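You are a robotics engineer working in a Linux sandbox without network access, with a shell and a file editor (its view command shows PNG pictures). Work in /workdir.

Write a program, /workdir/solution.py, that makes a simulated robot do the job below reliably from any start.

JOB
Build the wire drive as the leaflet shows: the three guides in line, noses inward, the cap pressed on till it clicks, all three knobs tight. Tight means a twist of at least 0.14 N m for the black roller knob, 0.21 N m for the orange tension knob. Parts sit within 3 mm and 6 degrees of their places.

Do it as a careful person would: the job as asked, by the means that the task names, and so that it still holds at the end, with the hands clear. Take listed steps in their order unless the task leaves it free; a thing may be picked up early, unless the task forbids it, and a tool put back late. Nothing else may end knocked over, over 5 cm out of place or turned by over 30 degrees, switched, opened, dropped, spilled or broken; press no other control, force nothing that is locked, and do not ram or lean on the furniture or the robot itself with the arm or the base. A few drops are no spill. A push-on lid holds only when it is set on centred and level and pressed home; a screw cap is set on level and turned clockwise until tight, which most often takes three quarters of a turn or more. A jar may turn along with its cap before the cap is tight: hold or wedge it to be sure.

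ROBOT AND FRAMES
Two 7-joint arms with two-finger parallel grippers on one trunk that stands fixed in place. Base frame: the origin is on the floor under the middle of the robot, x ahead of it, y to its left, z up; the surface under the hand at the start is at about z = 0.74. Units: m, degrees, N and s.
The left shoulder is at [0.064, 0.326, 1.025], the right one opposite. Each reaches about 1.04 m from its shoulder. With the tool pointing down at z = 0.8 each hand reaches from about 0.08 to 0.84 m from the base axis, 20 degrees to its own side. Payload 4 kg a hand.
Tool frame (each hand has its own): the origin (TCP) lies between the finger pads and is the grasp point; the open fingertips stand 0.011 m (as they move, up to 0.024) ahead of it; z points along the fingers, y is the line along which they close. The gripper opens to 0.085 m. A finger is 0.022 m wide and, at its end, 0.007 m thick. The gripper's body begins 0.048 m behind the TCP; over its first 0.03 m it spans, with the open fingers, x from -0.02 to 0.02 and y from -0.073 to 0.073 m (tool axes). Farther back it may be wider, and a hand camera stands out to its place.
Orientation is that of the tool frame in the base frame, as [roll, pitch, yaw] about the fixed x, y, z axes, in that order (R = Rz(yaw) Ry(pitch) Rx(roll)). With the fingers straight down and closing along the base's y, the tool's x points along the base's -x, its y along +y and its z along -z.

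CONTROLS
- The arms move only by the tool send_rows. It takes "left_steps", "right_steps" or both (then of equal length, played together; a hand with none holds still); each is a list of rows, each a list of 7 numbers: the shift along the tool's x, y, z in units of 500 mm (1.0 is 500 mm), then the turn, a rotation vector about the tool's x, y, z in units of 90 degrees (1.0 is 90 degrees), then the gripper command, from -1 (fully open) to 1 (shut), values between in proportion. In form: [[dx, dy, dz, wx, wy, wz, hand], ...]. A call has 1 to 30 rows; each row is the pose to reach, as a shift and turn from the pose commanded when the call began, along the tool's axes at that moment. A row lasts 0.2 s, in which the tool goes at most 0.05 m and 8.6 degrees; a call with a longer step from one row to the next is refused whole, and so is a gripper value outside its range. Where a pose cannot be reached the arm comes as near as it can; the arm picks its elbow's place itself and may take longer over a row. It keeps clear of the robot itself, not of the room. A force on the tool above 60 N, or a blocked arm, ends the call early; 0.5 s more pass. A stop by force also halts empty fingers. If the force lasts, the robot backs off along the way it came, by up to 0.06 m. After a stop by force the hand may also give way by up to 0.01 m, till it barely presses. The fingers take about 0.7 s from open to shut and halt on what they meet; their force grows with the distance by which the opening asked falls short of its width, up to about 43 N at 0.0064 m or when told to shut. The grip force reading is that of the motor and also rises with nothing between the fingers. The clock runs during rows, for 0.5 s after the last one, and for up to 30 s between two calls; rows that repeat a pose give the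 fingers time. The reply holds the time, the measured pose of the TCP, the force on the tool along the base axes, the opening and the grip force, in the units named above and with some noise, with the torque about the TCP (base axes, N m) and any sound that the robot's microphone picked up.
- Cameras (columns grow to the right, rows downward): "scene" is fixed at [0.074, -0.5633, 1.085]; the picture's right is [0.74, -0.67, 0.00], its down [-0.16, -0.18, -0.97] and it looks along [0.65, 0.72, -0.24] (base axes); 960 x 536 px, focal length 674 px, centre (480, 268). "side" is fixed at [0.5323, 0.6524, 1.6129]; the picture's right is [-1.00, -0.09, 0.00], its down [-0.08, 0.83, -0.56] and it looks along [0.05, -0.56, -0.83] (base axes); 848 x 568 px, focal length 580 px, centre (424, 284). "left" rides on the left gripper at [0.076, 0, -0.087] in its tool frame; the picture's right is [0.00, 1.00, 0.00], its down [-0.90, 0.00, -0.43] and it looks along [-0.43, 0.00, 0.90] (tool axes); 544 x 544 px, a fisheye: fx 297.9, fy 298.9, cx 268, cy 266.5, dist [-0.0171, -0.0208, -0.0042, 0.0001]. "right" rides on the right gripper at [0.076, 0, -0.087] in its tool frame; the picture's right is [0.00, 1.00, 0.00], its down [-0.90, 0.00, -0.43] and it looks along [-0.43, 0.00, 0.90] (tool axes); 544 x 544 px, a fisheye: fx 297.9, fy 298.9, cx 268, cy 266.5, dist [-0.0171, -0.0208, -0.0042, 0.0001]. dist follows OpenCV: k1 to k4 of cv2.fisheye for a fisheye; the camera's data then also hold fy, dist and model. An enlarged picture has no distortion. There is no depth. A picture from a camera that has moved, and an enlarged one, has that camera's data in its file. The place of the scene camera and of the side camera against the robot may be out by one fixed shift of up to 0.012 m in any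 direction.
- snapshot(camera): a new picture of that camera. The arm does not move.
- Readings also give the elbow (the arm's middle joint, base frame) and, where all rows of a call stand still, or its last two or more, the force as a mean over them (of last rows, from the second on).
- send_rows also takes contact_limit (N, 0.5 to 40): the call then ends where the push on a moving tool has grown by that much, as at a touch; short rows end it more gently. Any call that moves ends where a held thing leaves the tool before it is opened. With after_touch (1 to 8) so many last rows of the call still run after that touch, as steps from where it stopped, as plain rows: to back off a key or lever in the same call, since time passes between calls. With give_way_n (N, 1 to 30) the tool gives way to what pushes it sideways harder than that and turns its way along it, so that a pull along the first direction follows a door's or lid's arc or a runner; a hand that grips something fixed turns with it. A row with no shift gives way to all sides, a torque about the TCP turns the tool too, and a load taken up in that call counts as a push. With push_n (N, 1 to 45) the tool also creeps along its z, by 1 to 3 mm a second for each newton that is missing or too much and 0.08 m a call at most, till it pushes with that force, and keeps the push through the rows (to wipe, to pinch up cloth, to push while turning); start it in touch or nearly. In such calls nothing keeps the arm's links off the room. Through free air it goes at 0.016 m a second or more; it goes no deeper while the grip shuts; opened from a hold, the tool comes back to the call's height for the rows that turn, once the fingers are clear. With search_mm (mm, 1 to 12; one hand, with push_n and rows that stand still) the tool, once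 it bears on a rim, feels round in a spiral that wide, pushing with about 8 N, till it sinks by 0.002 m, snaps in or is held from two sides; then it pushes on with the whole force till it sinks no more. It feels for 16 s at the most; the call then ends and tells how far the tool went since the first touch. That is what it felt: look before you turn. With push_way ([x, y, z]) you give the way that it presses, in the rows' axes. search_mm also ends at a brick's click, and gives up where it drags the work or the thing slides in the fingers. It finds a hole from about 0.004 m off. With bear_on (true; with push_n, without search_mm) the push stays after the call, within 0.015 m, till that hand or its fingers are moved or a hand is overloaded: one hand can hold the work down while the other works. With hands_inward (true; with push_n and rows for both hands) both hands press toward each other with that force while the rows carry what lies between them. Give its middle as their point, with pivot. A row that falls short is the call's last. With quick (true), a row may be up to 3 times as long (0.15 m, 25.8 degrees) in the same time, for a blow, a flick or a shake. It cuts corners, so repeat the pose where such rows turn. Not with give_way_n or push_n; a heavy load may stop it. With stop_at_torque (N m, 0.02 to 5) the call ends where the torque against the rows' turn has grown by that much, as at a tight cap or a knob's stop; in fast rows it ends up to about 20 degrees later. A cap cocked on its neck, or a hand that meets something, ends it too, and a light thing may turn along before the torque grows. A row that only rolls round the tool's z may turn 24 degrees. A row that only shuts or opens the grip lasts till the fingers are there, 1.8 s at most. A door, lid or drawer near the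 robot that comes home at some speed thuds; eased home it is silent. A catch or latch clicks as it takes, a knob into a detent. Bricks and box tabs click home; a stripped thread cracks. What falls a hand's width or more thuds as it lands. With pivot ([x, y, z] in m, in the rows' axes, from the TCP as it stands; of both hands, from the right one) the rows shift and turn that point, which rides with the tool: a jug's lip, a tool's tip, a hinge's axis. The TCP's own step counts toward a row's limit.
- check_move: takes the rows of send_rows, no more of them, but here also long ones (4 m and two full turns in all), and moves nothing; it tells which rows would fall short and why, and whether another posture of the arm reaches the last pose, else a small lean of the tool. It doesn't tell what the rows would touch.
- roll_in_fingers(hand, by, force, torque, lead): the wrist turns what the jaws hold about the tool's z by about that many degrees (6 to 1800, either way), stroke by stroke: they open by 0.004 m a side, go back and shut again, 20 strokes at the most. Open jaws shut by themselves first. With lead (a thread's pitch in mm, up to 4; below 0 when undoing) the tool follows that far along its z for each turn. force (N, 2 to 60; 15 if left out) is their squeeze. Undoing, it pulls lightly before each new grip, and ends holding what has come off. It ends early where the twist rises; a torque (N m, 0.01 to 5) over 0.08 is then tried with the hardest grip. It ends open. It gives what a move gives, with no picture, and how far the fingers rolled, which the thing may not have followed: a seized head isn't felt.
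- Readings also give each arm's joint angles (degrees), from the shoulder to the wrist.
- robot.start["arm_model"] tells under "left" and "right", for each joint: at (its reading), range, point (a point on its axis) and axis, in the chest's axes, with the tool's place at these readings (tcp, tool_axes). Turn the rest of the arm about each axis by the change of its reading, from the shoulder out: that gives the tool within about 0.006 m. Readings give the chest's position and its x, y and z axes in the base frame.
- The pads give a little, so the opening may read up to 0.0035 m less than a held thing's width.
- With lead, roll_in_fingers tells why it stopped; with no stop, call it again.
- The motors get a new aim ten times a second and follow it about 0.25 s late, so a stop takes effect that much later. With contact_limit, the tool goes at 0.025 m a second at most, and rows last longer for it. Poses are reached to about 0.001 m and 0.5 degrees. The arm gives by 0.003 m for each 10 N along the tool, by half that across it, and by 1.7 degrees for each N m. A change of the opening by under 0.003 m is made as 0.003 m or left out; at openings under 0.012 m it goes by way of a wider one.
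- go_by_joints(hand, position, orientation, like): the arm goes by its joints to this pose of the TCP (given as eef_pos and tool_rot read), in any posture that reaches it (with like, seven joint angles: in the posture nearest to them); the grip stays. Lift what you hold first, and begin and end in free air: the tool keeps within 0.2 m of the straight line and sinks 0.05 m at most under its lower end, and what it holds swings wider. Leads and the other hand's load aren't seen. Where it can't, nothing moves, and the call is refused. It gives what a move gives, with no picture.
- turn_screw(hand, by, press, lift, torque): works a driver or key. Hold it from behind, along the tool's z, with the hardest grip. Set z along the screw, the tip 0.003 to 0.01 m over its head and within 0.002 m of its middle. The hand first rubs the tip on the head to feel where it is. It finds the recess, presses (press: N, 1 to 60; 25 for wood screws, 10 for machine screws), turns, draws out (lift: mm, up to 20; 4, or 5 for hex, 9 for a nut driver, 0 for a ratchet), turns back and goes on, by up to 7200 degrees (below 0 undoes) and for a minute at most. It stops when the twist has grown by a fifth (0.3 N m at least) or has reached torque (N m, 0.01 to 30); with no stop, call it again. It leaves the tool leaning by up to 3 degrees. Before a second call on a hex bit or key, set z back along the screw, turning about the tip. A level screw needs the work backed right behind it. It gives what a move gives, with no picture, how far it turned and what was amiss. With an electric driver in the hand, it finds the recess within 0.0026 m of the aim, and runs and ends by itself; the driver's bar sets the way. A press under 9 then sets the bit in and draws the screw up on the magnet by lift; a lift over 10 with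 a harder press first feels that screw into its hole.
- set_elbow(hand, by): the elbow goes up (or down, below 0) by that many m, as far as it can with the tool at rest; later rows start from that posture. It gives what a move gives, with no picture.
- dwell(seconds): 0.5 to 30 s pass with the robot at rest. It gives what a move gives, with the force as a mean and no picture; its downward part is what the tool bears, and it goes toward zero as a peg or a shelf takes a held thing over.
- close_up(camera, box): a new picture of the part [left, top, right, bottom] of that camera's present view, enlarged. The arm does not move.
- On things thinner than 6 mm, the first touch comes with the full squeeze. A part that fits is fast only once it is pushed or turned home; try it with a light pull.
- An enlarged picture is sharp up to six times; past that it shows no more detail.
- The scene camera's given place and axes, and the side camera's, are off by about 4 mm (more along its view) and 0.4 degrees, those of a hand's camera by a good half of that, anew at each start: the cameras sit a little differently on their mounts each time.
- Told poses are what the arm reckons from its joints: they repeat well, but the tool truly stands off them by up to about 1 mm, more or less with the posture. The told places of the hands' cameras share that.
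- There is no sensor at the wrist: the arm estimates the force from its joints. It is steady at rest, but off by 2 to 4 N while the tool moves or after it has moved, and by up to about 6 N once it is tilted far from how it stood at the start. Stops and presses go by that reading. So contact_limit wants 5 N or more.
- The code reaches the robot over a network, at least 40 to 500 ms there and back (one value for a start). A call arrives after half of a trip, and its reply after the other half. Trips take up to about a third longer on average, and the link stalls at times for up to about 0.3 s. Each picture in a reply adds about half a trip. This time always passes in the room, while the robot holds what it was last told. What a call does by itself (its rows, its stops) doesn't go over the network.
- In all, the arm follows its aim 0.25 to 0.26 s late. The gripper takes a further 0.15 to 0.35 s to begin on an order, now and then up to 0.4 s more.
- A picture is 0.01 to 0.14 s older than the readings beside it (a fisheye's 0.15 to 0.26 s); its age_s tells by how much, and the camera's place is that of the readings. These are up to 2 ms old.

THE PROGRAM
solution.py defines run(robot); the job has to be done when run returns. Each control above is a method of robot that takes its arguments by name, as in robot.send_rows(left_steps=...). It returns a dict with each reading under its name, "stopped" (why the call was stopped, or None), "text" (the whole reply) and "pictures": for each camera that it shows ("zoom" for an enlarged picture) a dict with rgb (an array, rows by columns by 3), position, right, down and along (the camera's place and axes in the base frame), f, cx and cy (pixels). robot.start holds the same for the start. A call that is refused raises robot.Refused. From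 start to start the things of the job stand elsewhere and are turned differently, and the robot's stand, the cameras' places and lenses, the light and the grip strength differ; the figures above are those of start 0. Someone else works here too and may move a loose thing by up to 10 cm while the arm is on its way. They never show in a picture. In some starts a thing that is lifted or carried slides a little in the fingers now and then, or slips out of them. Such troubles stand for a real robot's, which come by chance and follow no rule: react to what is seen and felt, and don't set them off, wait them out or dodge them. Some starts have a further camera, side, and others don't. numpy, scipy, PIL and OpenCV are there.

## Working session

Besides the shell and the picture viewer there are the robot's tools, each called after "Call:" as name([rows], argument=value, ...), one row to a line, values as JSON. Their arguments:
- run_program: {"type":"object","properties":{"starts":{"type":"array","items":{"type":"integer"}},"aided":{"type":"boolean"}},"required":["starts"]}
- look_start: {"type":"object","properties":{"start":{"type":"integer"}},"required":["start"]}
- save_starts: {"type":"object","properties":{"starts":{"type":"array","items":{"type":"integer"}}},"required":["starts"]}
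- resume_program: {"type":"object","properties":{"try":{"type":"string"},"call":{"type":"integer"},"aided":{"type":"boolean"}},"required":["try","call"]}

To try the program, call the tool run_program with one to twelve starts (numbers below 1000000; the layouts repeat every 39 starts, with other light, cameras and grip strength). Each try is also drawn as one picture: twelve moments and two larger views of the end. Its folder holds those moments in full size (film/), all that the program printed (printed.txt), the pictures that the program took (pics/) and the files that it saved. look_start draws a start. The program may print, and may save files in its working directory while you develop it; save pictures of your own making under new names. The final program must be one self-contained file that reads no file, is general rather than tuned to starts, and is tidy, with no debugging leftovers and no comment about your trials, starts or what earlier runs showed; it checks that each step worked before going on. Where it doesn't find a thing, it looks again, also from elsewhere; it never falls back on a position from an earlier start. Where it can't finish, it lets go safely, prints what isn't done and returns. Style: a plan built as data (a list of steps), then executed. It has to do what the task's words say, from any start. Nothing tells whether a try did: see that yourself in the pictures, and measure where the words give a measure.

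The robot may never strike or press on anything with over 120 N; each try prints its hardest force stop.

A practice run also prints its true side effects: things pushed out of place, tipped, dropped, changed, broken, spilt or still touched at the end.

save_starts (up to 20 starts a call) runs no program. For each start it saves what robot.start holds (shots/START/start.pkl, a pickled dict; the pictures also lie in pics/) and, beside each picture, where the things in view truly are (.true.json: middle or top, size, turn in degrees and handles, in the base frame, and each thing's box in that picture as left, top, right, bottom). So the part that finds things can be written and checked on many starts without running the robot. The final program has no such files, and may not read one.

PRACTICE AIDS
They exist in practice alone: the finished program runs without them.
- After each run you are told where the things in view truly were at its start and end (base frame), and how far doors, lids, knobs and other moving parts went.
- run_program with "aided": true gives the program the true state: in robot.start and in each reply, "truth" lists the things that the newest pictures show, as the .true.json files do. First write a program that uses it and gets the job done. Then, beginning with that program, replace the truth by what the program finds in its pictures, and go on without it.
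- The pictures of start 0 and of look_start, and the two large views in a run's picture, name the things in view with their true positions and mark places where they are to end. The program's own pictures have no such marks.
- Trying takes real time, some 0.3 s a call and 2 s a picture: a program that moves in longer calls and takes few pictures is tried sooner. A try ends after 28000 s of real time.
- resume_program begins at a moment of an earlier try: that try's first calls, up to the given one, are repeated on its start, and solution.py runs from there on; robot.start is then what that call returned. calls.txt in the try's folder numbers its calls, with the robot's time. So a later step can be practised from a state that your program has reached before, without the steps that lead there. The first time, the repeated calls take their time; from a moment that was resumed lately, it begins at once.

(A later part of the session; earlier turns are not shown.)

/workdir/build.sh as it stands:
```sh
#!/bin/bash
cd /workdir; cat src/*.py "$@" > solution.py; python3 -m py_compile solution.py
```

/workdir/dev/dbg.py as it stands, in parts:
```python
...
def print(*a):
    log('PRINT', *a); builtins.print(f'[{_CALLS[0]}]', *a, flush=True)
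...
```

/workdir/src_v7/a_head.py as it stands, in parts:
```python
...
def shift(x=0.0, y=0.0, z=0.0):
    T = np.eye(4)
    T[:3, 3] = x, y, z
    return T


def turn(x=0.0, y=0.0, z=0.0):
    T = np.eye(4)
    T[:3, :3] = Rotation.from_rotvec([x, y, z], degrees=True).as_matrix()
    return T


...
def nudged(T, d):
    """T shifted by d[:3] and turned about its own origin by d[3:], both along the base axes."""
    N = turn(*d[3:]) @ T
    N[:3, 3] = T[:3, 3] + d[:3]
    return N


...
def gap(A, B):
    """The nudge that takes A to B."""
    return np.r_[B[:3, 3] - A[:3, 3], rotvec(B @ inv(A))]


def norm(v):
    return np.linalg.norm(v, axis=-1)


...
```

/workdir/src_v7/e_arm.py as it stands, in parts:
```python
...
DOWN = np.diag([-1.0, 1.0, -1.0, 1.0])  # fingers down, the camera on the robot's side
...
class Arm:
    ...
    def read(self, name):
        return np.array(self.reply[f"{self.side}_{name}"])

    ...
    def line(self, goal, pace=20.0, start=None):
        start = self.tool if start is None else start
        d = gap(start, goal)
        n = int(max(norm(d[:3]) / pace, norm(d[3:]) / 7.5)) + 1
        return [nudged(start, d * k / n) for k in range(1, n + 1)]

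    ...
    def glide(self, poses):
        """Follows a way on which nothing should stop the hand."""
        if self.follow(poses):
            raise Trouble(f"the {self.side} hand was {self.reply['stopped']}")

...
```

```bash
cd /workdir; grep -B4 -E 'fell short|does not get to its pose' runs/02[0-3]_start*/log.txt | cut -c1-260 | sed 's/runs.//; s/.log.txt//' | grep -v -E 'identify|SCAN' | head -120
```

```text
020_start56-[476 1057s]   move {'contact_limit': 8} [-0.17 -0.03 -0.69  0.35 -0.    0.13] [-2.9  1.   0. ] 
020_start56-[481 1063s]   grasped 13.9 14
020_start56-[482 1063s]   take blue inlet guide 0.85 136 [ 0.21  0.16  0.   -0.   -0.    1.59] depth -0.45 v0482_take
020_start56-[482 1063s]   gripped 13.9 42.8 [-0.12 -0.17 -0.45 -0.09  0.12 -1.59] ('true', array([ 6.34, -9.85, 31.93]), 0)
020_start56:[485 1072s] PRINT seat the blue inlet guide: the left hand fell short on its way
--
020_start57-[247 377s]   move {'contact_limit': 8} [ 0.17 -0.47 -0.54  0.09 -0.05 -0.4 ] [-1.9  0.2 -0.7] 
020_start57-[252 383s]   grasped 36.7 38
020_start57-[253 383s]   take grooved feed roller 0.92 294 [-0.01  0.24 -0.   -0.   -0.    0.  ] depth 1.1 v0253_take
020_start57-[253 383s]   gripped 36.7 41.7 [-0.21  0.15 -0.14  0.14 -0.19 -0.  ] ('true', array([-0.87, -0.1 , 19.  ]), 0)
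020_start57:[259 392s] PRINT seat the grooved feed roller: the left hand does not get to its pose
--
021_start81-[377 743s]   move {'contact_limit': 15} [-0.6  0.  -0.9 -0.  -0.   0. ] [-2.7  0.8  0.8] 
021_start81-[377 743s] SET DOWN [ 459.97 -203.96  767.14]
021_start81-[381 753s]   move {'contact_limit': 8} [-0.07  0.26  4.36 -0.    0.   -0.2 ] [-1.3 -0.5  4.4] stopped in row 12 (right hand): the force on the tool change
021_start81-[383 756s] HUNT white centre guide [array([ 442.46, -196.69,  749.36])]
021_start81:[385 759s] PRINT seat the white centre guide: the right hand fell short on its way
--
021_start82-[1257 2704s]   move {'contact_limit': 8} [-0.25 -0.02 -0.64  0.09  0.12 -0.03] [ 0.9  1.1 -2.6] 
021_start82-[1260 2708s]   grasped 17.9 18
021_start82-[1261 2711s]   move {'contact_limit': 15} [-0.1  0.6  0.  -0.  -0.  -0. ] [ 0.  -1.5 -1. ] 
021_start82-[1261 2711s] SET DOWN [424.84 -18.05 775.  ]
021_start82:[1263 2718s] PRINT seat the blue inlet guide: the left hand fell short on its way
021_start82-[1263 2718s] FREE HAND [440.  -49.7 913.4] 17.9 blue inlet guide
021_start82-[1264 2720s] SET DOWN [424.84 -18.05 775.  ]
021_start82:[1265 2721s] PRINT seat the blue inlet guide: the left hand fell short on its way
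021_start82-[1265 2721s] FREE HAND [437.1 -42.7 921.3] 17.9 blue inlet guide
021_start82-[1266 2722s] SET DOWN [424.84 -18.05 775.  ]
021_start82:[1267 2723s] PRINT seat the blue inlet guide: the left hand fell short on its way
021_start82-[1267 2723s] FREE HAND [437.2 -43.6 929.5] 17.9 blue inlet guide
021_start82-[1267 2723s] SET DOWN [424.84 -18.05 775.  ]
021_start82:[1268 2724s] PRINT seat the blue inlet guide: the left hand fell short on its way
021_start82-[1268 2724s] FREE HAND [434.5 -37.5 927.2] 17.9 blue inlet guide
021_start82-[1269 2725s] SET DOWN [424.84 -18.05 775.  ]
021_start82:[1270 2726s] PRINT seat the blue inlet guide: the left hand fell short on its way
021_start82-[1270 2726s] FREE HAND [433.2 -35.1 927.5] 17.9 blue inlet guide
021_start82-[1271 2727s] SET DOWN [424.84 -18.05 775.  ]
021_start82:[1272 2728s] PRINT seat the blue inlet guide: the left hand fell short on its way
021_start82-[1272 2728s] FREE HAND [431.7 -31.7 926.8] 17.9 blue inlet guide
021_start82-[1273 2729s] SET DOWN [424.84 -18.05 775.  ]
021_start82:[1274 2731s] PRINT seat the blue inlet guide: the left hand fell short on its way
021_start82-[1274 2731s] FREE HAND [430.6 -30.2 925.9] 17.9 blue inlet guide
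021_start82-[1275 2732s] SET DOWN [424.84 -18.05 775.  ]
021_start82:[1276 2733s] PRINT seat the blue inlet guide: the left hand fell short on its way
021_start82-[1276 2733s] FREE HAND [429.5 -28.9 928.2] 17.9 blue inlet guide
021_start82-[1277 2734s] SET DOWN [424.84 -18.05 775.  ]
021_start82:[1278 2735s] PRINT seat the blue inlet guide: the left hand fell short on its way
021_start82-[1278 2735s] FREE HAND [429.  -26.8 927. ] 17.9 blue inlet guide
021_start82-[1279 2736s] SET DOWN [424.84 -18.05 775.  ]
021_start82-[1282 2742s]   move {'contact_limit': 8} [-0.04  0.15  2.1   0.39  0.1   0.1 ] [0.4 1.1 3.1] 
021_start82-[1284 2748s] HUNT blue inlet guide [array([419.43,   1.99, 772.15])]
021_start82:[1286 2752s] PRINT seat the blue inlet guide: the left hand fell short on its way
021_start82-[1286 2752s] FREE HAND [426.3 -38.7 878.4] 85.1 None
021_start82-[1288 2755s] HUNT blue inlet guide [array([419.43,   1.99, 772.15])]
021_start82:[1290 2757s] PRINT seat the blue inlet guide: the left hand fell short on its way
021_start82-[1290 2757s] PRINT Stopped: seat the blue inlet guide has failed too often.
021_start82-[1290 2757s] FREE HAND [425.6 -37.2 911.4] 85.1 None
021_start82-[1292 2760s] FREE HAND [425.7 -37.7 922.9] 85.1 None
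021_start82:[1296 2764s] PRINT withdrawing: the left hand fell short on its way
--
021_start94-[218 398s] EXAMINED yellow shaft cap 1 0.81 lean 179.56 [487.37  39.04 747.45] TRUE [(218, [488, 39, 748], 180)]
021_start94-[218 398s] HUNTED yellow shaft cap 179.56 [487.37  39.04 747.45] TRUE [(218, [488, 39, 748], 180)]
021_start94-[218 398s] RESCUE yellow shaft cap 8 28.51 left Grip(heading=0, width=18, low=0, high=10, x=0.0, y=0.0, axial=False) 135 slants 45.4 45.0 [-53.6   70.16   0.    55.54  31.01  89.4  -36.22] [ -28.65   72.72    0.     48.6   -43.8    78.
021_start94-[220 425s]   call go_by_joints heard None None {} [ 483.6   25.8 1000.7] [  36.2   31.     1.2   72.9   -0.8   76.2 -111.1] [-1.9  0.4 -1.6]
021_start94:[222 432s] PRINT seat the yellow shaft cap: the left hand fell short on its way
--
021_start95-[1052 2130s]   gripped 28.3 26.2 [ 0.15 -0.47  0.54  0.09 -0.07  0.58] ('true', array([-0.58,  0.67, 25.1 ]), 0)
021_start95-[1057 2139s]   base sight_base 0.79 [-0.64  1.21 -0.    0.   -0.    0.09] v1057_base
021_start95-[1058 2139s]   hold-fit [-0.   -0.01  0.19 -0.03  0.19  0.09] depth 0.18 0.9 28.3 v1058_hold ('true', array([-2.02,  0.02, 25.9 ]), 0)
021_start95-[1058 2139s]   hold-fit [-0.   -0.08  0.2   0.09  0.19  0.14] depth 0.17 0.9 28.3 v1058_hold ('true', array([-2.02,  0.02, 25.9 ]), 0)
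021_start95:[1063 2146s] PRINT seat the orange tension knob: the right hand does not get to its pose
--
023_start129-[396 800s]   fallen? yellow shaft cap [376.06 231.44 750.  ] 0.61 lean 84.51 [374.83 231.6  749.56] f0396_376_231 6 s
023_start129-[396 800s] EXAMINED yellow shaft cap 1 0.61 lean 84.51 [374.83 231.6  749.56] TRUE [(396, [374, 232, 749], 88)]
023_start129-[396 800s] HUNTED yellow shaft cap 84.51 [374.83 231.6  749.56] TRUE [(396, [374, 232, 749], 88)]
023_start129-[396 800s] RESCUE yellow shaft cap 8 14.81 right Grip(heading=0, width=18, low=4, high=14, x=0.0, y=0.0, axial=False) -45 slants 39.51 45.0 [  79.9    65.45    0.     62.51  -44.22   65.11 -120.2 ] [ 41.98  76.27   0.    39.85  42.6  
023_start129:[404 847s] PRINT seat the yellow shaft cap: the right hand does not get to its pose
--
023_start129-[427 914s]   fallen? yellow shaft cap [376.07 232.09 750.  ] 0.6 lean 84.21 [374.84 231.72 749.59] f0427_376_232 5 s
023_start129-[427 914s] EXAMINED yellow shaft cap 1 0.6 lean 84.21 [374.84 231.72 749.59] TRUE [(427, [374, 232, 749], 88)]
023_start129-[427 914s] HUNTED yellow shaft cap 84.21 [374.84 231.72 749.59] TRUE [(427, [374, 232, 749], 88)]
023_start129-[427 914s] RESCUE yellow shaft cap 8 14.75 right Grip(heading=0, width=18, low=4, high=14, x=0.0, y=0.0, axial=False) -45 slants 39.21 45.0 [  79.78   65.28    0.     62.67  -44.02   64.82 -119.92] [ 41.98  76.27   0.    39.85  42.6  
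023_start129:[435 961s] PRINT seat the yellow shaft cap: the right hand does not get to its pose
--
023_start129-[457 1062s]   fallen? yellow shaft cap [376.06 231.78 750.  ] 0.59 lean 84.6 [374.69 231.71 749.54] f0457_376_231 4 s
023_start129-[457 1062s] EXAMINED yellow shaft cap 1 0.59 lean 84.6 [374.69 231.71 749.54] TRUE [(457, [374, 232, 749], 88)]
023_start129-[457 1062s] HUNTED yellow shaft cap 84.6 [374.69 231.71 749.54] TRUE [(457, [374, 232, 749], 88)]
023_start129-[457 1062s] RESCUE yellow shaft cap 8 14.6 right Grip(heading=0, width=18, low=4, high=14, x=0.0, y=0.0, axial=False) -45 slants 39.6 45.0 [  79.93   65.66    0.     62.04  -44.08   65.56 -120.3 ] [ 41.98  76.27   0.    39.85  42.6   
023_start129:[461 1082s] PRINT seat the yellow shaft cap: the right hand fell short on its way
--
023_start132-[401 820s]   move {'contact_limit': 8} [-0.23 -0.28  0.05 -0.32  0.11  0.04] [-3.3  0.7 -2. ] 
023_start132-[403 823s]   grasped 17.2 18
023_start132-[404 826s]   move {'contact_limit': 15} [-0.76 -0.26  0.62 -0.04 -0.02  0.01] [-3.1  2.5 -1.4] 
023_start132-[404 826s] SET DOWN [388.11 165.15 768.88]
023_start132:[408 841s] PRINT seat the yellow shaft cap: the left hand fell short on its way
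```

```bash
cd /workdir; grep -B9 -A12 -E 'fell short|does not get to its pose' runs/020_start5[67]/log.txt | cut -c1-230 | sed 's/runs.//; s/.log.txt//' | grep -v -E 'identify|SCAN|hold-fit'; grep -B12 -A6 'does not get to its pose' runs/021_start95/log.txt | cut -c1-230; grep -B8 -A8 'fell short' runs/023_start132/log.txt | cut -c1-330
```

```text
020_start56-[467 1036s]   check_seat geared pressure roller 0.65 363 [ 0.04  0.22 -0.    0.   -0.   -0.18] depth 0.97 v0467_check_seat
020_start56-[467 1036s] TAKE blue inlet guide [631.53 176.2 ] 9.28 left -20 Grip(heading=0, width=14, low=22.5, high=32, x=0.0, y=0.0, axial=False) rolls -79.87 103.01
020_start56-[474 1053s]   take blue inlet guide 0.89 163 [-0.36  2.13  0.    0.   -0.    0.59] depth -0.72 v0474_take
020_start56-[476 1057s]   move {'contact_limit': 8} [-0.17 -0.03 -0.69  0.35 -0.    0.13] [-2.9  1.   0. ] 
020_start56-[481 1063s]   grasped 13.9 14
020_start56-[482 1063s]   take blue inlet guide 0.85 136 [ 0.21  0.16  0.   -0.   -0.    1.59] depth -0.45 v0482_take
020_start56-[482 1063s]   gripped 13.9 42.8 [-0.12 -0.17 -0.45 -0.09  0.12 -1.59] ('true', array([ 6.34, -9.85, 31.93]), 0)
020_start56:[485 1072s] PRINT seat the blue inlet guide: the left hand fell short on its way
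020_start56-[485 1072s] FREE HAND [647.1  99.  926.6] 13.9 blue inlet guide
020_start56-[486 1074s] SET DOWN [484.01 176.84 787.9 ]
020_start56-[489 1081s]   move {'contact_limit': 8} [ 0.09 -0.14  2.4   0.05  0.08 -0.27] [-5.1  3.2  5.1] 
020_start56-[491 1085s] HUNT blue inlet guide [array([479.55, 178.1 , 740.11])]
020_start56-[509 1115s]   fallen? blue inlet guide [481.34 183.07 750.  ] 0.75 lean 0.3 [479.77 180.01 755.77] f0509_481_183 14 s
020_start56-[509 1115s] EXAMINED blue inlet guide 1 0.75 lean 0.3 [479.77 180.01 755.77] TRUE [(array([640., 173., 756.]), 0), (array([639., 173., 895.]), 0), (array([638., 106., 896.]), 0), (array([482., 186., 894.])
020_start56-[509 1115s] HUNTED blue inlet guide 0.3 [479.77 180.01 755.77] TRUE [(array([640., 173., 756.]), 0), (array([639., 173., 895.]), 0), (array([638., 106., 896.]), 0), (array([482., 186., 894.]), 0), (array([
020_start56-[509 1115s] TAKE blue inlet guide [479.19 178.27] 3.63 left 10 Grip(heading=90, width=18, low=14, high=32, x=0.0, y=0.0, axial=False) rolls -108.34 27.28
020_start56-[511 1136s]   call go_by_joints heard None None {} [ 490.7  193.3 1000.4] [ 18.3  21.7   1.4  87.9  -0.8  70.4 112.7] [-2.2  1.7 -3.4]
--
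020_start57-[239 364s]   check_seat black drive gear 0.69 342 [-0.12  0.22 -0.    0.   -0.    0.45] depth 1.32 v0239_check_seat
020_start57-[239 364s] TAKE grooved feed roller [642.23 330.72] 0.76 left 0 Grip(heading=0, width=38, low=2.5, high=11, x=0.0, y=0.0, axial=False) rolls 59.92 72.89
020_start57-[245 373s]   take grooved feed roller 0.93 321 [ 0.71 -1.35 -0.   -0.   -0.    0.  ] depth 1.46 v0245_take
020_start57-[247 377s]   move {'contact_limit': 8} [ 0.17 -0.47 -0.54  0.09 -0.05 -0.4 ] [-1.9  0.2 -0.7] 
020_start57-[252 383s]   grasped 36.7 38
020_start57-[253 383s]   take grooved feed roller 0.92 294 [-0.01  0.24 -0.   -0.   -0.    0.  ] depth 1.1 v0253_take
020_start57-[253 383s]   gripped 36.7 41.7 [-0.21  0.15 -0.14  0.14 -0.19 -0.  ] ('true', array([-0.87, -0.1 , 19.  ]), 0)
020_start57:[259 392s] PRINT seat the grooved feed roller: the left hand does not get to its pose
020_start57-[259 392s] FREE HAND [602.3  83.9 902. ] 36.7 grooved feed roller
020_start57-[260 394s] SET DOWN [ 469.74 -229.98  765.25]
020_start57-[264 405s]   move {'contact_limit': 8} [-0.54  0.08  1.25 -0.04  0.2   0.  ] [-2.1 -1.1  2.1] 
020_start57-[266 409s] HUNT grooved feed roller [array([ 469.37, -229.94,  739.5 ])]
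020_start57-[284 446s]   fallen? grooved feed roller [ 469.19 -230.55  746.  ] 0.83 lean 3.58 [ 468.74 -231.09  745.12] f0284_469_-230 2 s
020_start57-[284 446s] EXAMINED grooved feed roller 1 0.83 lean 3.58 [ 468.74 -231.09  745.12] TRUE [(array([642., 329., 746.]), 0), (array([642., 329., 884.]), 0), (array([602.,  84., 883.]), 0), (array([602.,  84., 
020_start57-[284 446s] HUNTED grooved feed roller 0.0 [ 469.19 -230.55  746.  ] TRUE [(array([642., 329., 746.]), 0), (array([642., 329., 884.]), 0), (array([602.,  84., 883.]), 0), (array([602.,  84., 904.]), 0), (ar
020_start57-[284 446s] TAKE grooved feed roller [ 469.19 -230.55] 1.58 left 0 Grip(heading=0, width=38, low=2.5, high=11, x=0.0, y=0.0, axial=False) rolls -6.3 72.89
[1035 2100s]   hold-fit [-0.01  0.07 -0.36 -0.63 -1.31  0.28] depth 0.85 0.81 10.0 v1035_hold ('true', array([ 0.94, 16.32, 24.19]), 1)
[1035 2100s]   hold-fit [ 0.    0.07 -0.37 -0.63 -1.32  0.29] depth 0.89 0.81 10.0 v1035_hold ('true', array([ 0.94, 16.32, 24.19]), 1)
[1038 2105s]   check_seat red pressure bridge 0.81 416 [ 0.33  1.08 -0.   -0.   -0.   -0.27] depth 1.13 v1038_check_seat
[1038 2105s] TAKE orange tension knob [485.64 -46.2 ] 0.78 right 0 Grip(heading=18, width=28.5, low=18, high=34, x=0.0, y=0.0, axial=False) rolls -46.18 81.31
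[1044 2119s]   take orange tension knob 0.94 92 [ 0.93  2.15  0.    0.    0.   -0.49] depth -2.55 v1044_take
[1046 2124s]   move {'contact_limit': 8} [-0.47 -0.25 -0.26  0.16  0.27 -0.02] [-0.2 -1.1  1.9] 
[1051 2130s]   grasped 28.3 28.5
[1052 2130s]   take orange tension knob 0.81 105 [-0.46  0.04  0.   -0.   -0.   -0.58] depth 0.26 v1052_take
[1052 2130s]   gripped 28.3 26.2 [ 0.15 -0.47  0.54  0.09 -0.07  0.58] ('true', array([-0.58,  0.67, 25.1 ]), 0)
[1057 2139s]   base sight_base 0.79 [-0.64  1.21 -0.    0.   -0.    0.09] v1057_base
[1058 2139s]   hold-fit [-0.   -0.01  0.19 -0.03  0.19  0.09] depth 0.18 0.9 28.3 v1058_hold ('true', array([-2.02,  0.02, 25.9 ]), 0)
[1058 2139s]   hold-fit [-0.   -0.08  0.2   0.09  0.19  0.14] depth 0.17 0.9 28.3 v1058_hold ('true', array([-2.02,  0.02, 25.9 ]), 0)
[1063 2146s] PRINT seat the orange tension knob: the right hand does not get to its pose
[1063 2146s] FREE HAND [665.1 -14.9 898.7] 28.3 orange tension knob
[1064 2147s] SET DOWN [ 470.42 -109.73  782.1 ]
[1068 2156s]   move {'contact_limit': 8} [-0.02  0.43  2.4  -0.1  -0.02  0.02] [-1.9 -1.8  7. ] 
[1070 2160s] HUNT orange tension knob [array([ 470.  , -109.65,  740.4 ])]
[1075 2165s]   identify [373.97 -53.66] 1000.0 [ 0.08 -0.14] none [('centre guide', 0.0, 0), ('ow shaft cap', 0.21, 117)] v1075_id
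[1076 2165s]   identify [ 468.99 -109.56] 924.0 [ 0.78 -0.53] NEW orange tension knob [('tension knob', 0.97, 92), ('brass pinion', 0.13, 139)] 
[397 774s]   fallen? yellow shaft cap [444.15 -36.13 748.  ] 0.82 lean 179.14 [443.89 -36.18 746.63] f0397_444_-36 6 s
[397 774s] EXAMINED yellow shaft cap 1 0.82 lean 179.14 [443.89 -36.18 746.63] TRUE [(397, [445, -36, 748], 180)]
[397 774s] HUNTED yellow shaft cap 179.14 [443.89 -36.18 746.63] TRUE [(397, [445, -36, 748], 180)]
[397 774s] RESCUE yellow shaft cap 8 40.03 left Grip(heading=0, width=18, low=0, high=10, x=0.0, y=0.0, axial=False) -120 slants 60.46 30.0 [-74.92  65.72   0.    87.21  63.3   70.27 151.31] [-23.24  51.45   0.    91.24  -4.46  67.11   5.41] to lean 90.0
[401 820s]   move {'contact_limit': 8} [-0.23 -0.28  0.05 -0.32  0.11  0.04] [-3.3  0.7 -2. ] 
[403 823s]   grasped 17.2 18
[404 826s]   move {'contact_limit': 15} [-0.76 -0.26  0.62 -0.04 -0.02  0.01] [-3.1  2.5 -1.4] 
[404 826s] SET DOWN [388.11 165.15 768.88]
[408 841s] PRINT seat the yellow shaft cap: the left hand fell short on its way
[408 841s] FREE HAND [389.6 149.4 903.2] 17.2 yellow shaft cap
[409 842s] SET DOWN [ 406.24 -230.63  768.88]
[414 859s]   move {'contact_limit': 8} [-0.74 -0.57 -0.38  0.17  0.22 -0.05] [-0.1 -1.9  0.9] 
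[416 863s] HUNT yellow shaft cap [array([ 396.13, -236.52,  751.24])]
[418 881s]   call go_by_joints heard None None {} [ 423.5 -219.7 1000.3] [ 56.8  55.4   2.   26.1  -1.7  98.2 -80.2] [-1.  -0.5  0.4]
[425 894s] FELL [('yellow shaft cap', array([ 388., -240.,  749.]), 87)]
[426 894s]   identify [ 272.79 -450.06] 284.0 [ 0.08 -0.06] none [('centre guide', 0.0, 0), ('ow shaft cap', 0.1, 118)] v0426_id
[427 894s]   identify [ 389.22 -239.81] 420.0 [ 0.2  -0.94] none [('centre guide', 0.0, 0), ('outlet guide', 0.3, 168)] v0427_id
```

```bash
cd /workdir; sed -n 252,261p runs/020_start57/calls.txt; sed -n 1056,1065p runs/021_start95/calls.txt;  sed -n 481,487p runs/020_start56/calls.txt; cat > solution.py <<'E'
def run(robot):
    print(robot.start["text"][:1500])
    for side in ("left", "right"):
        r = robot.check_move(**{side + "_steps": [[0.004, 0, 0, 0, 0, 0, 1], [-0.004, 0, 0, 0, 0, 0, 1], [0, 0.004, 0, 0, 0, 0, 1], [0, -0.004, 0, 0, 0, 0, 1], [0, 0, 0.004, 0, 0, 0, 1]]})
        print(side, r["text"][:600])
E
```

```text
252 382.7 s send_rows
253 383.0 s close_up
254 385.2 s send_rows
255 387.7 s send_rows
256 388.8 s send_rows
257 389.7 s send_rows
258 390.7 s send_rows
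259 392.4 s send_rows
260 393.5 s send_rows
261 398.7 s send_rows
1056 2139.3 s send_rows
1057 2139.6 s close_up
1058 2140.1 s close_up
1059 2141.4 s send_rows
1060 2142.5 s send_rows
1061 2143.5 s send_rows
1062 2144.5 s send_rows
1063 2145.5 s send_rows
1064 2146.8 s send_rows
1065 2150.2 s send_rows
481 1063.2 s send_rows
482 1063.5 s close_up
483 1065.8 s send_rows
484 1071.4 s send_rows
485 1072.5 s send_rows
486 1073.5 s send_rows
487 1076.3 s send_rows
```

Call:
resume_program(try="020_start57", call=259, aided=true)

```text
start 57: the program ran to its end; ended at 393 s after 2 calls; force stops 0; side effects: wf roll0 is still touched; picture: runs/024_start57/film.png
truly, at the start (base frame, m): wire drive base middle [0.588, 0.05, 0.798], turned -152.0 degrees; brass pinion middle [0.516, 0.484, 0.745], turned 119.0 degrees; white centre guide middle [0.59, 0.415, 0.755], turned 4.0 degrees; black drive gear middle [0.594, 0.521, 0.751], turned 39.0 degrees; grooved feed roller middle [0.643, 0.329, 0.746], turned -50.0 degrees; geared pressure roller middle [0.434, 0.145, 0.751], turned -91.0 degrees; black drive gear middle [0.779, 0.079, 0.751], turned -3.0 degrees; grooved feed roller middle [0.565, 0.311, 0.746], turned -76.0 degrees; geared pressure roller middle [0.546, -0.129, 0.751], turned 122.0 degrees; blue inlet guide middle [0.778, -0.278, 0.756], turned -173.0 degrees; brass outlet guide middle [0.683, -0.171, 0.756], turned 1.0 degrees; red pressure bridge middle [0.764, -0.142, 0.75], turned 104.0 degrees; yellow shaft cap middle [0.632, 0.191, 0.748], turned 25.0 degrees; black roller knob middle [0.564, 0.375, 0.751], turned -18.0 degrees; black roller knob middle [0.535, 0.431, 0.751], turned 103.0 degrees; orange tension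 knob middle [0.468, -0.121, 0.757], turned -95.0 degrees
truly, at the end (base frame, m): wire drive base middle [0.588, 0.05, 0.798], turned -152.0 degrees; brass pinion middle [0.569, 0.083, 0.823], turned 80.0 degrees; white centre guide middle [0.587, 0.052, 0.833], turned 26.0 degrees; black drive gear middle [0.604, 0.084, 0.829], turned -25.0 degrees; grooved feed roller middle [0.602, 0.084, 0.884], turned -61.0 degrees; geared pressure roller middle [0.434, 0.145, 0.751], turned -91.0 degrees; black drive gear middle [0.55, 0.055, 0.829], turned 29.0 degrees; grooved feed roller middle [0.565, 0.311, 0.746], turned -76.0 degrees; geared pressure roller middle [0.546, -0.129, 0.751], turned 122.0 degrees; blue inlet guide middle [0.778, -0.278, 0.756], turned -173.0 degrees; brass outlet guide middle [0.683, -0.171, 0.756], turned 1.0 degrees; red pressure bridge middle [0.764, -0.142, 0.75], turned 104.0 degrees; yellow shaft cap middle [0.569, 0.084, 0.836], turned 14.0 degrees; black roller knob middle [0.564, 0.375, 0.751], turned -18.0 degrees; black roller knob middle [0.535, 0.431, 0.751], turned 103.0 degrees; orange tension knob middle [0.468, -0.121, 0.757], turned -95.0 degrees
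time_s: 392.4
left_eef_pos: [0.6022, 0.0838, 0.9022]
left_tool_rot: [-179.8, -0.2, 48.5]
left_contact_force: [-1.4, -1.1, -0.7]
left_ft_torque: [0.41, -0.1, -0.06]
left_gripper_width: 0.0367
left_finger_force: 42.2
left_joint angles: [33.0, 46.1, 18.1, 64.9, -13.4, 71.1, -64.3]
left_elbow: [0.319, 0.1689, 1.315]
right_eef_pos: [0.3302, -0.4783, 0.9995]
right_tool_rot: [-179.8, 0.0, -118.8]
right_contact_force: [-0.1, -0.3, -0.8]
right_ft_torque: [0.02, -0.22, 0.05]
right_gripper_width: 0.0851
right_finger_force: 0.1
right_joint angles: [4.5, 2.7, 35.4, 113.4, -1.8, 64.2, -87.1]
right_elbow: [0.084, -0.335, 1.445]
left joints allow a turn about the tool's z of: [270.0, -130.0]
chest position: [0.0001, -0.0001, 1.0247]
chest axes: [[1.0, 0.0, 0.0], [0.0, 1.0, 0.0], [0.0, 0.0, 1.0]]
left every row is in reach
right every row is in reach
```

```bash
cd /workdir; cat > dev/z1.py <<'E'


def run(robot):
    np.set_printoptions(precision=2, suppress=True, linewidth=200)
    reply = robot.start
    arm = Arm.__new__(Arm); arm.robot, arm.side, arm.sounds, arm.reply, arm.command = robot, "left", [], reply, 1.0
    goal = shift(604.0, 84.2, 902) @ turn(z=48.5 + 180) @ DOWN
    print(gap(arm.tool, goal), arm.read("joint angles"))
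    for i in range(8):
        arm.glide(arm.line(goal))
        print(gap(arm.tool, goal), arm.read("joint angles"), arm.reply["time_s"])
E
./build.sh dev/z1.py
```

```text
(no output)
```

Call:
resume_program(try="020_start57", call=255, aided=true)

```text
start 57: the program ran to its end; ended at 396 s after 8 calls; force stops 0; side effects: wf roll0 is still touched; picture: runs/025_start57/film.png
truly, at the start (base frame, m): wire drive base middle [0.588, 0.05, 0.798], turned -152.0 degrees; brass pinion middle [0.516, 0.484, 0.745], turned 119.0 degrees; white centre guide middle [0.59, 0.415, 0.755], turned 4.0 degrees; black drive gear middle [0.594, 0.521, 0.751], turned 39.0 degrees; grooved feed roller middle [0.643, 0.329, 0.746], turned -50.0 degrees; geared pressure roller middle [0.434, 0.145, 0.751], turned -91.0 degrees; black drive gear middle [0.779, 0.079, 0.751], turned -3.0 degrees; grooved feed roller middle [0.565, 0.311, 0.746], turned -76.0 degrees; geared pressure roller middle [0.546, -0.129, 0.751], turned 122.0 degrees; blue inlet guide middle [0.778, -0.278, 0.756], turned -173.0 degrees; brass outlet guide middle [0.683, -0.171, 0.756], turned 1.0 degrees; red pressure bridge middle [0.764, -0.142, 0.75], turned 104.0 degrees; yellow shaft cap middle [0.632, 0.191, 0.748], turned 25.0 degrees; black roller knob middle [0.564, 0.375, 0.751], turned -18.0 degrees; black roller knob middle [0.535, 0.431, 0.751], turned 103.0 degrees; orange tension knob middle [0.468, -0.121, 0.757], turned -95.0 degrees
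truly, at the end (base frame, m): wire drive base middle [0.588, 0.05, 0.798], turned -152.0 degrees; brass pinion middle [0.569, 0.083, 0.823], turned 80.0 degrees; white centre guide middle [0.587, 0.052, 0.833], turned 26.0 degrees; black drive gear middle [0.604, 0.084, 0.829], turned -25.0 degrees; grooved feed roller middle [0.604, 0.084, 0.883], turned -61.0 degrees; geared pressure roller middle [0.434, 0.145, 0.751], turned -91.0 degrees; black drive gear middle [0.55, 0.055, 0.829], turned 29.0 degrees; grooved feed roller middle [0.565, 0.311, 0.746], turned -76.0 degrees; geared pressure roller middle [0.546, -0.129, 0.751], turned 122.0 degrees; blue inlet guide middle [0.778, -0.278, 0.756], turned -173.0 degrees; brass outlet guide middle [0.683, -0.171, 0.756], turned 1.0 degrees; red pressure bridge middle [0.764, -0.142, 0.75], turned 104.0 degrees; yellow shaft cap middle [0.569, 0.084, 0.836], turned 14.0 degrees; black roller knob middle [0.564, 0.375, 0.751], turned -18.0 degrees; black roller knob middle [0.535, 0.431, 0.751], turned 103.0 degrees; orange tension knob middle [0.468, -0.121, 0.757], turned -95.0 degrees
[ 0.5   0.1  -1.8  -0.3   0.27  0.1 ] [ 33.   46.   18.2  64.8 -13.3  71.1 -64.1]
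[-0.5  -0.5   0.7   0.56  0.04 -0.4 ] [ 32.3  46.   17.8  65.1 -14.1  70.6 -63.9] 388.6
[ 0.7   0.5  -0.4  -0.36  0.05  0.4 ] [ 33.   46.2  18.1  64.6 -13.3  71.2 -64. ] 389.6
[-0.9  -0.4  -0.4  -0.28 -0.02 -0.2 ] [ 32.8  46.4  18.2  64.2 -13.5  71.5 -64.3] 390.5
[ 0.7   0.8   0.8   0.37 -0.19 -0.2 ] [ 32.5  46.2  17.8  64.7 -14.   71.1 -64. ] 392.2
[-0.4   0.1  -0.5   0.12  0.29  0.3 ] [ 32.7  46.   17.9  64.9 -13.6  70.7 -63.7] 393.1
[ 1.2  -0.3   0.1  -0.28 -0.02 -0.2 ] [ 33.   46.2  18.2  64.7 -13.4  71.2 -64.4] 394.0
[-0.5   0.    0.7   0.44 -0.26  0.3 ] [ 32.3  46.3  17.7  64.5 -13.9  71.2 -63.5] 394.9
[-0.5   0.5  -0.5  -0.28 -0.02 -0.2 ] [ 32.9  46.4  18.2  64.2 -13.4  71.5 -64.4] 395.9
```

```bash
cd /workdir; cat > dev/z1.py <<'E'


def run(robot):
    np.set_printoptions(precision=2, suppress=True, linewidth=200)
    reply = robot.start
    arm = Arm.__new__(Arm); arm.robot, arm.side, arm.sounds, arm.reply, arm.command = robot, "left", [], reply, 1.0
    rng = np.random.default_rng(1)
    home = shift(604.0, 84.2, 920) @ turn(z=48.5 + 180) @ DOWN
    goals = [nudged(home, np.r_[rng.uniform(-40, 40, 2), 0, 0, 0, rng.uniform(-20, 20)]) for _ in range(8)]
    for name, gt, gr in (("zero", 0, 0), ("full", 1, 1), ("half", 0.5, 0.5), ("shift", 1, 0), ("shift.7", 0.7, 0), ("0.7/0.3", 0.7, 0.3)):
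        E = []
        for goal in goals:
            arm.glide(arm.line(shift(z=20) @ goal))
            arm.glide(arm.line(goal))
            row = [gap(arm.tool, goal)]
            for i in range(4):
                e = row[-1]
                arm.glide([nudged(arm.tool, np.r_[gt * e[:3], gr * e[3:]])])
                row.append(gap(arm.tool, goal))
            E.append(row)
        E = np.array(E)
        rms = lambda a: np.sqrt((a ** 2).mean(0))
        print(name, "xy", rms(norm(E[..., :2])), "z", rms(E[..., 2]), "rot", rms(norm(E[..., 3:])))
        print(E[0, :, :].T[[0, 1, 3]])
E
./build.sh dev/z1.py
```

```text
(no output)
```

Call:
resume_program(try="020_start57", call=255, aided=true)

```text
start 57: the program ran to its end; ended at 689 s after 288 calls; force stops 0; side effects: wf roll0 is still touched; picture: runs/026_start57/film.png
truly, at the start (base frame, m): wire drive base middle [0.588, 0.05, 0.798], turned -152.0 degrees; brass pinion middle [0.516, 0.484, 0.745], turned 119.0 degrees; white centre guide middle [0.59, 0.415, 0.755], turned 4.0 degrees; black drive gear middle [0.594, 0.521, 0.751], turned 39.0 degrees; grooved feed roller middle [0.643, 0.329, 0.746], turned -50.0 degrees; geared pressure roller middle [0.434, 0.145, 0.751], turned -91.0 degrees; black drive gear middle [0.779, 0.079, 0.751], turned -3.0 degrees; grooved feed roller middle [0.565, 0.311, 0.746], turned -76.0 degrees; geared pressure roller middle [0.546, -0.129, 0.751], turned 122.0 degrees; blue inlet guide middle [0.778, -0.278, 0.756], turned -173.0 degrees; brass outlet guide middle [0.683, -0.171, 0.756], turned 1.0 degrees; red pressure bridge middle [0.764, -0.142, 0.75], turned 104.0 degrees; yellow shaft cap middle [0.632, 0.191,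 0.748], turned 25.0 degrees; black roller knob middle [0.564, 0.375, 0.751], turned -18.0 degrees; black roller knob middle [0.535, 0.431, 0.751], turned 103.0 degrees; orange tension knob middle [0.468, -0.121, 0.757], turned -95.0 degrees
truly, at the end (base frame, m): wire drive base middle [0.588, 0.05, 0.798], turned -152.0 degrees; brass pinion middle [0.569, 0.083, 0.823], turned 80.0 degrees; white centre guide middle [0.587, 0.052, 0.833], turned 26.0 degrees; black drive gear middle [0.604, 0.084, 0.829], turned -25.0 degrees; grooved feed roller middle [0.585, 0.083, 0.901], turned -39.0 degrees; geared pressure roller middle [0.434, 0.145, 0.751], turned -91.0 degrees; black drive gear middle [0.55, 0.055, 0.829], turned 29.0 degrees; grooved feed roller middle [0.565, 0.311, 0.746], turned -76.0 degrees; geared pressure roller middle [0.546, -0.129, 0.751], turned 122.0 degrees; blue inlet guide middle [0.778, -0.278, 0.756], turned -173.0 degrees; brass outlet guide middle [0.683, -0.171, 0.756], turned 1.0 degrees; red pressure bridge middle [0.764, -0.142, 0.75], turned 104.0 degrees; yellow shaft cap middle [0.569, 0.084, 0.836], turned 14.0 degrees; black roller knob middle [0.564, 0.375, 0.751], turned -18.0 degrees; black roller knob middle [0.535, 0.431, 0.751], turned 103.0 degrees; orange tension knob middle [0.468, -0.121, 0.757], turned -95.0 degrees
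zero xy [0.72 0.73 0.73 0.73 0.73] z [0.68 0.68 0.66 0.66 0.66] rot [0.33 0.32 0.32 0.32 0.32]
[[-0.35 -0.25 -0.25 -0.25 -0.25]
 [-0.46 -0.46 -0.46 -0.46 -0.46]
 [-0.08 -0.08 -0.08 -0.08 -0.08]]
full xy [0.52 0.62 0.88 0.52 0.48] z [0.5  0.25 0.44 0.48 0.55] rot [0.21 0.39 0.3  0.33 0.27]
[[ 0.55  0.45 -0.85  0.35  0.15]
 [-0.26 -0.26  0.34  0.14  0.04]
 [ 0.14  0.14 -0.17 -0.08 -0.17]]
half xy [0.41 0.42 0.42 0.46 0.62] z [0.73 0.36 0.48 0.22 0.34] rot [0.26 0.26 0.25 0.25 0.23]
[[-0.25 -0.25 -0.25  0.05 -0.45]
 [-0.36 -0.36 -0.36  0.94 -0.56]
 [-0.08 -0.08 -0.08 -0.08 -0.08]]
shift xy [0.74 0.64 0.57 0.82 0.53] z [0.64 0.81 0.73 0.42 0.47] rot [0.25 0.22 0.2  0.24 0.2 ]
[[ 0.05  0.15  0.05 -0.35  0.05]
 [ 0.04  0.04 -0.16  0.84 -0.16]
 [-0.03 -0.03 -0.03 -0.03 -0.03]]
shift.7 xy [0.69 0.53 0.52 0.41 0.38] z [0.27 0.28 0.24 0.44 0.59] rot [0.37 0.36 0.37 0.36 0.37]
[[-0.75 -0.05 -0.05 -0.05 -0.05]
 [ 0.94 -0.16 -0.06  0.04  0.04]
 [ 0.3   0.3   0.22  0.22  0.22]]
0.7/0.3 xy [0.66 0.57 0.54 0.66 0.62] z [0.65 0.47 0.4  0.51 0.27] rot [0.35 0.34 0.32 0.3  0.27]
[[ 0.25  0.25  0.25 -0.15 -0.25]
 [ 0.04 -0.06 -0.06  0.64  0.44]
 [-0.22 -0.22 -0.22 -0.3  -0.22]]
```

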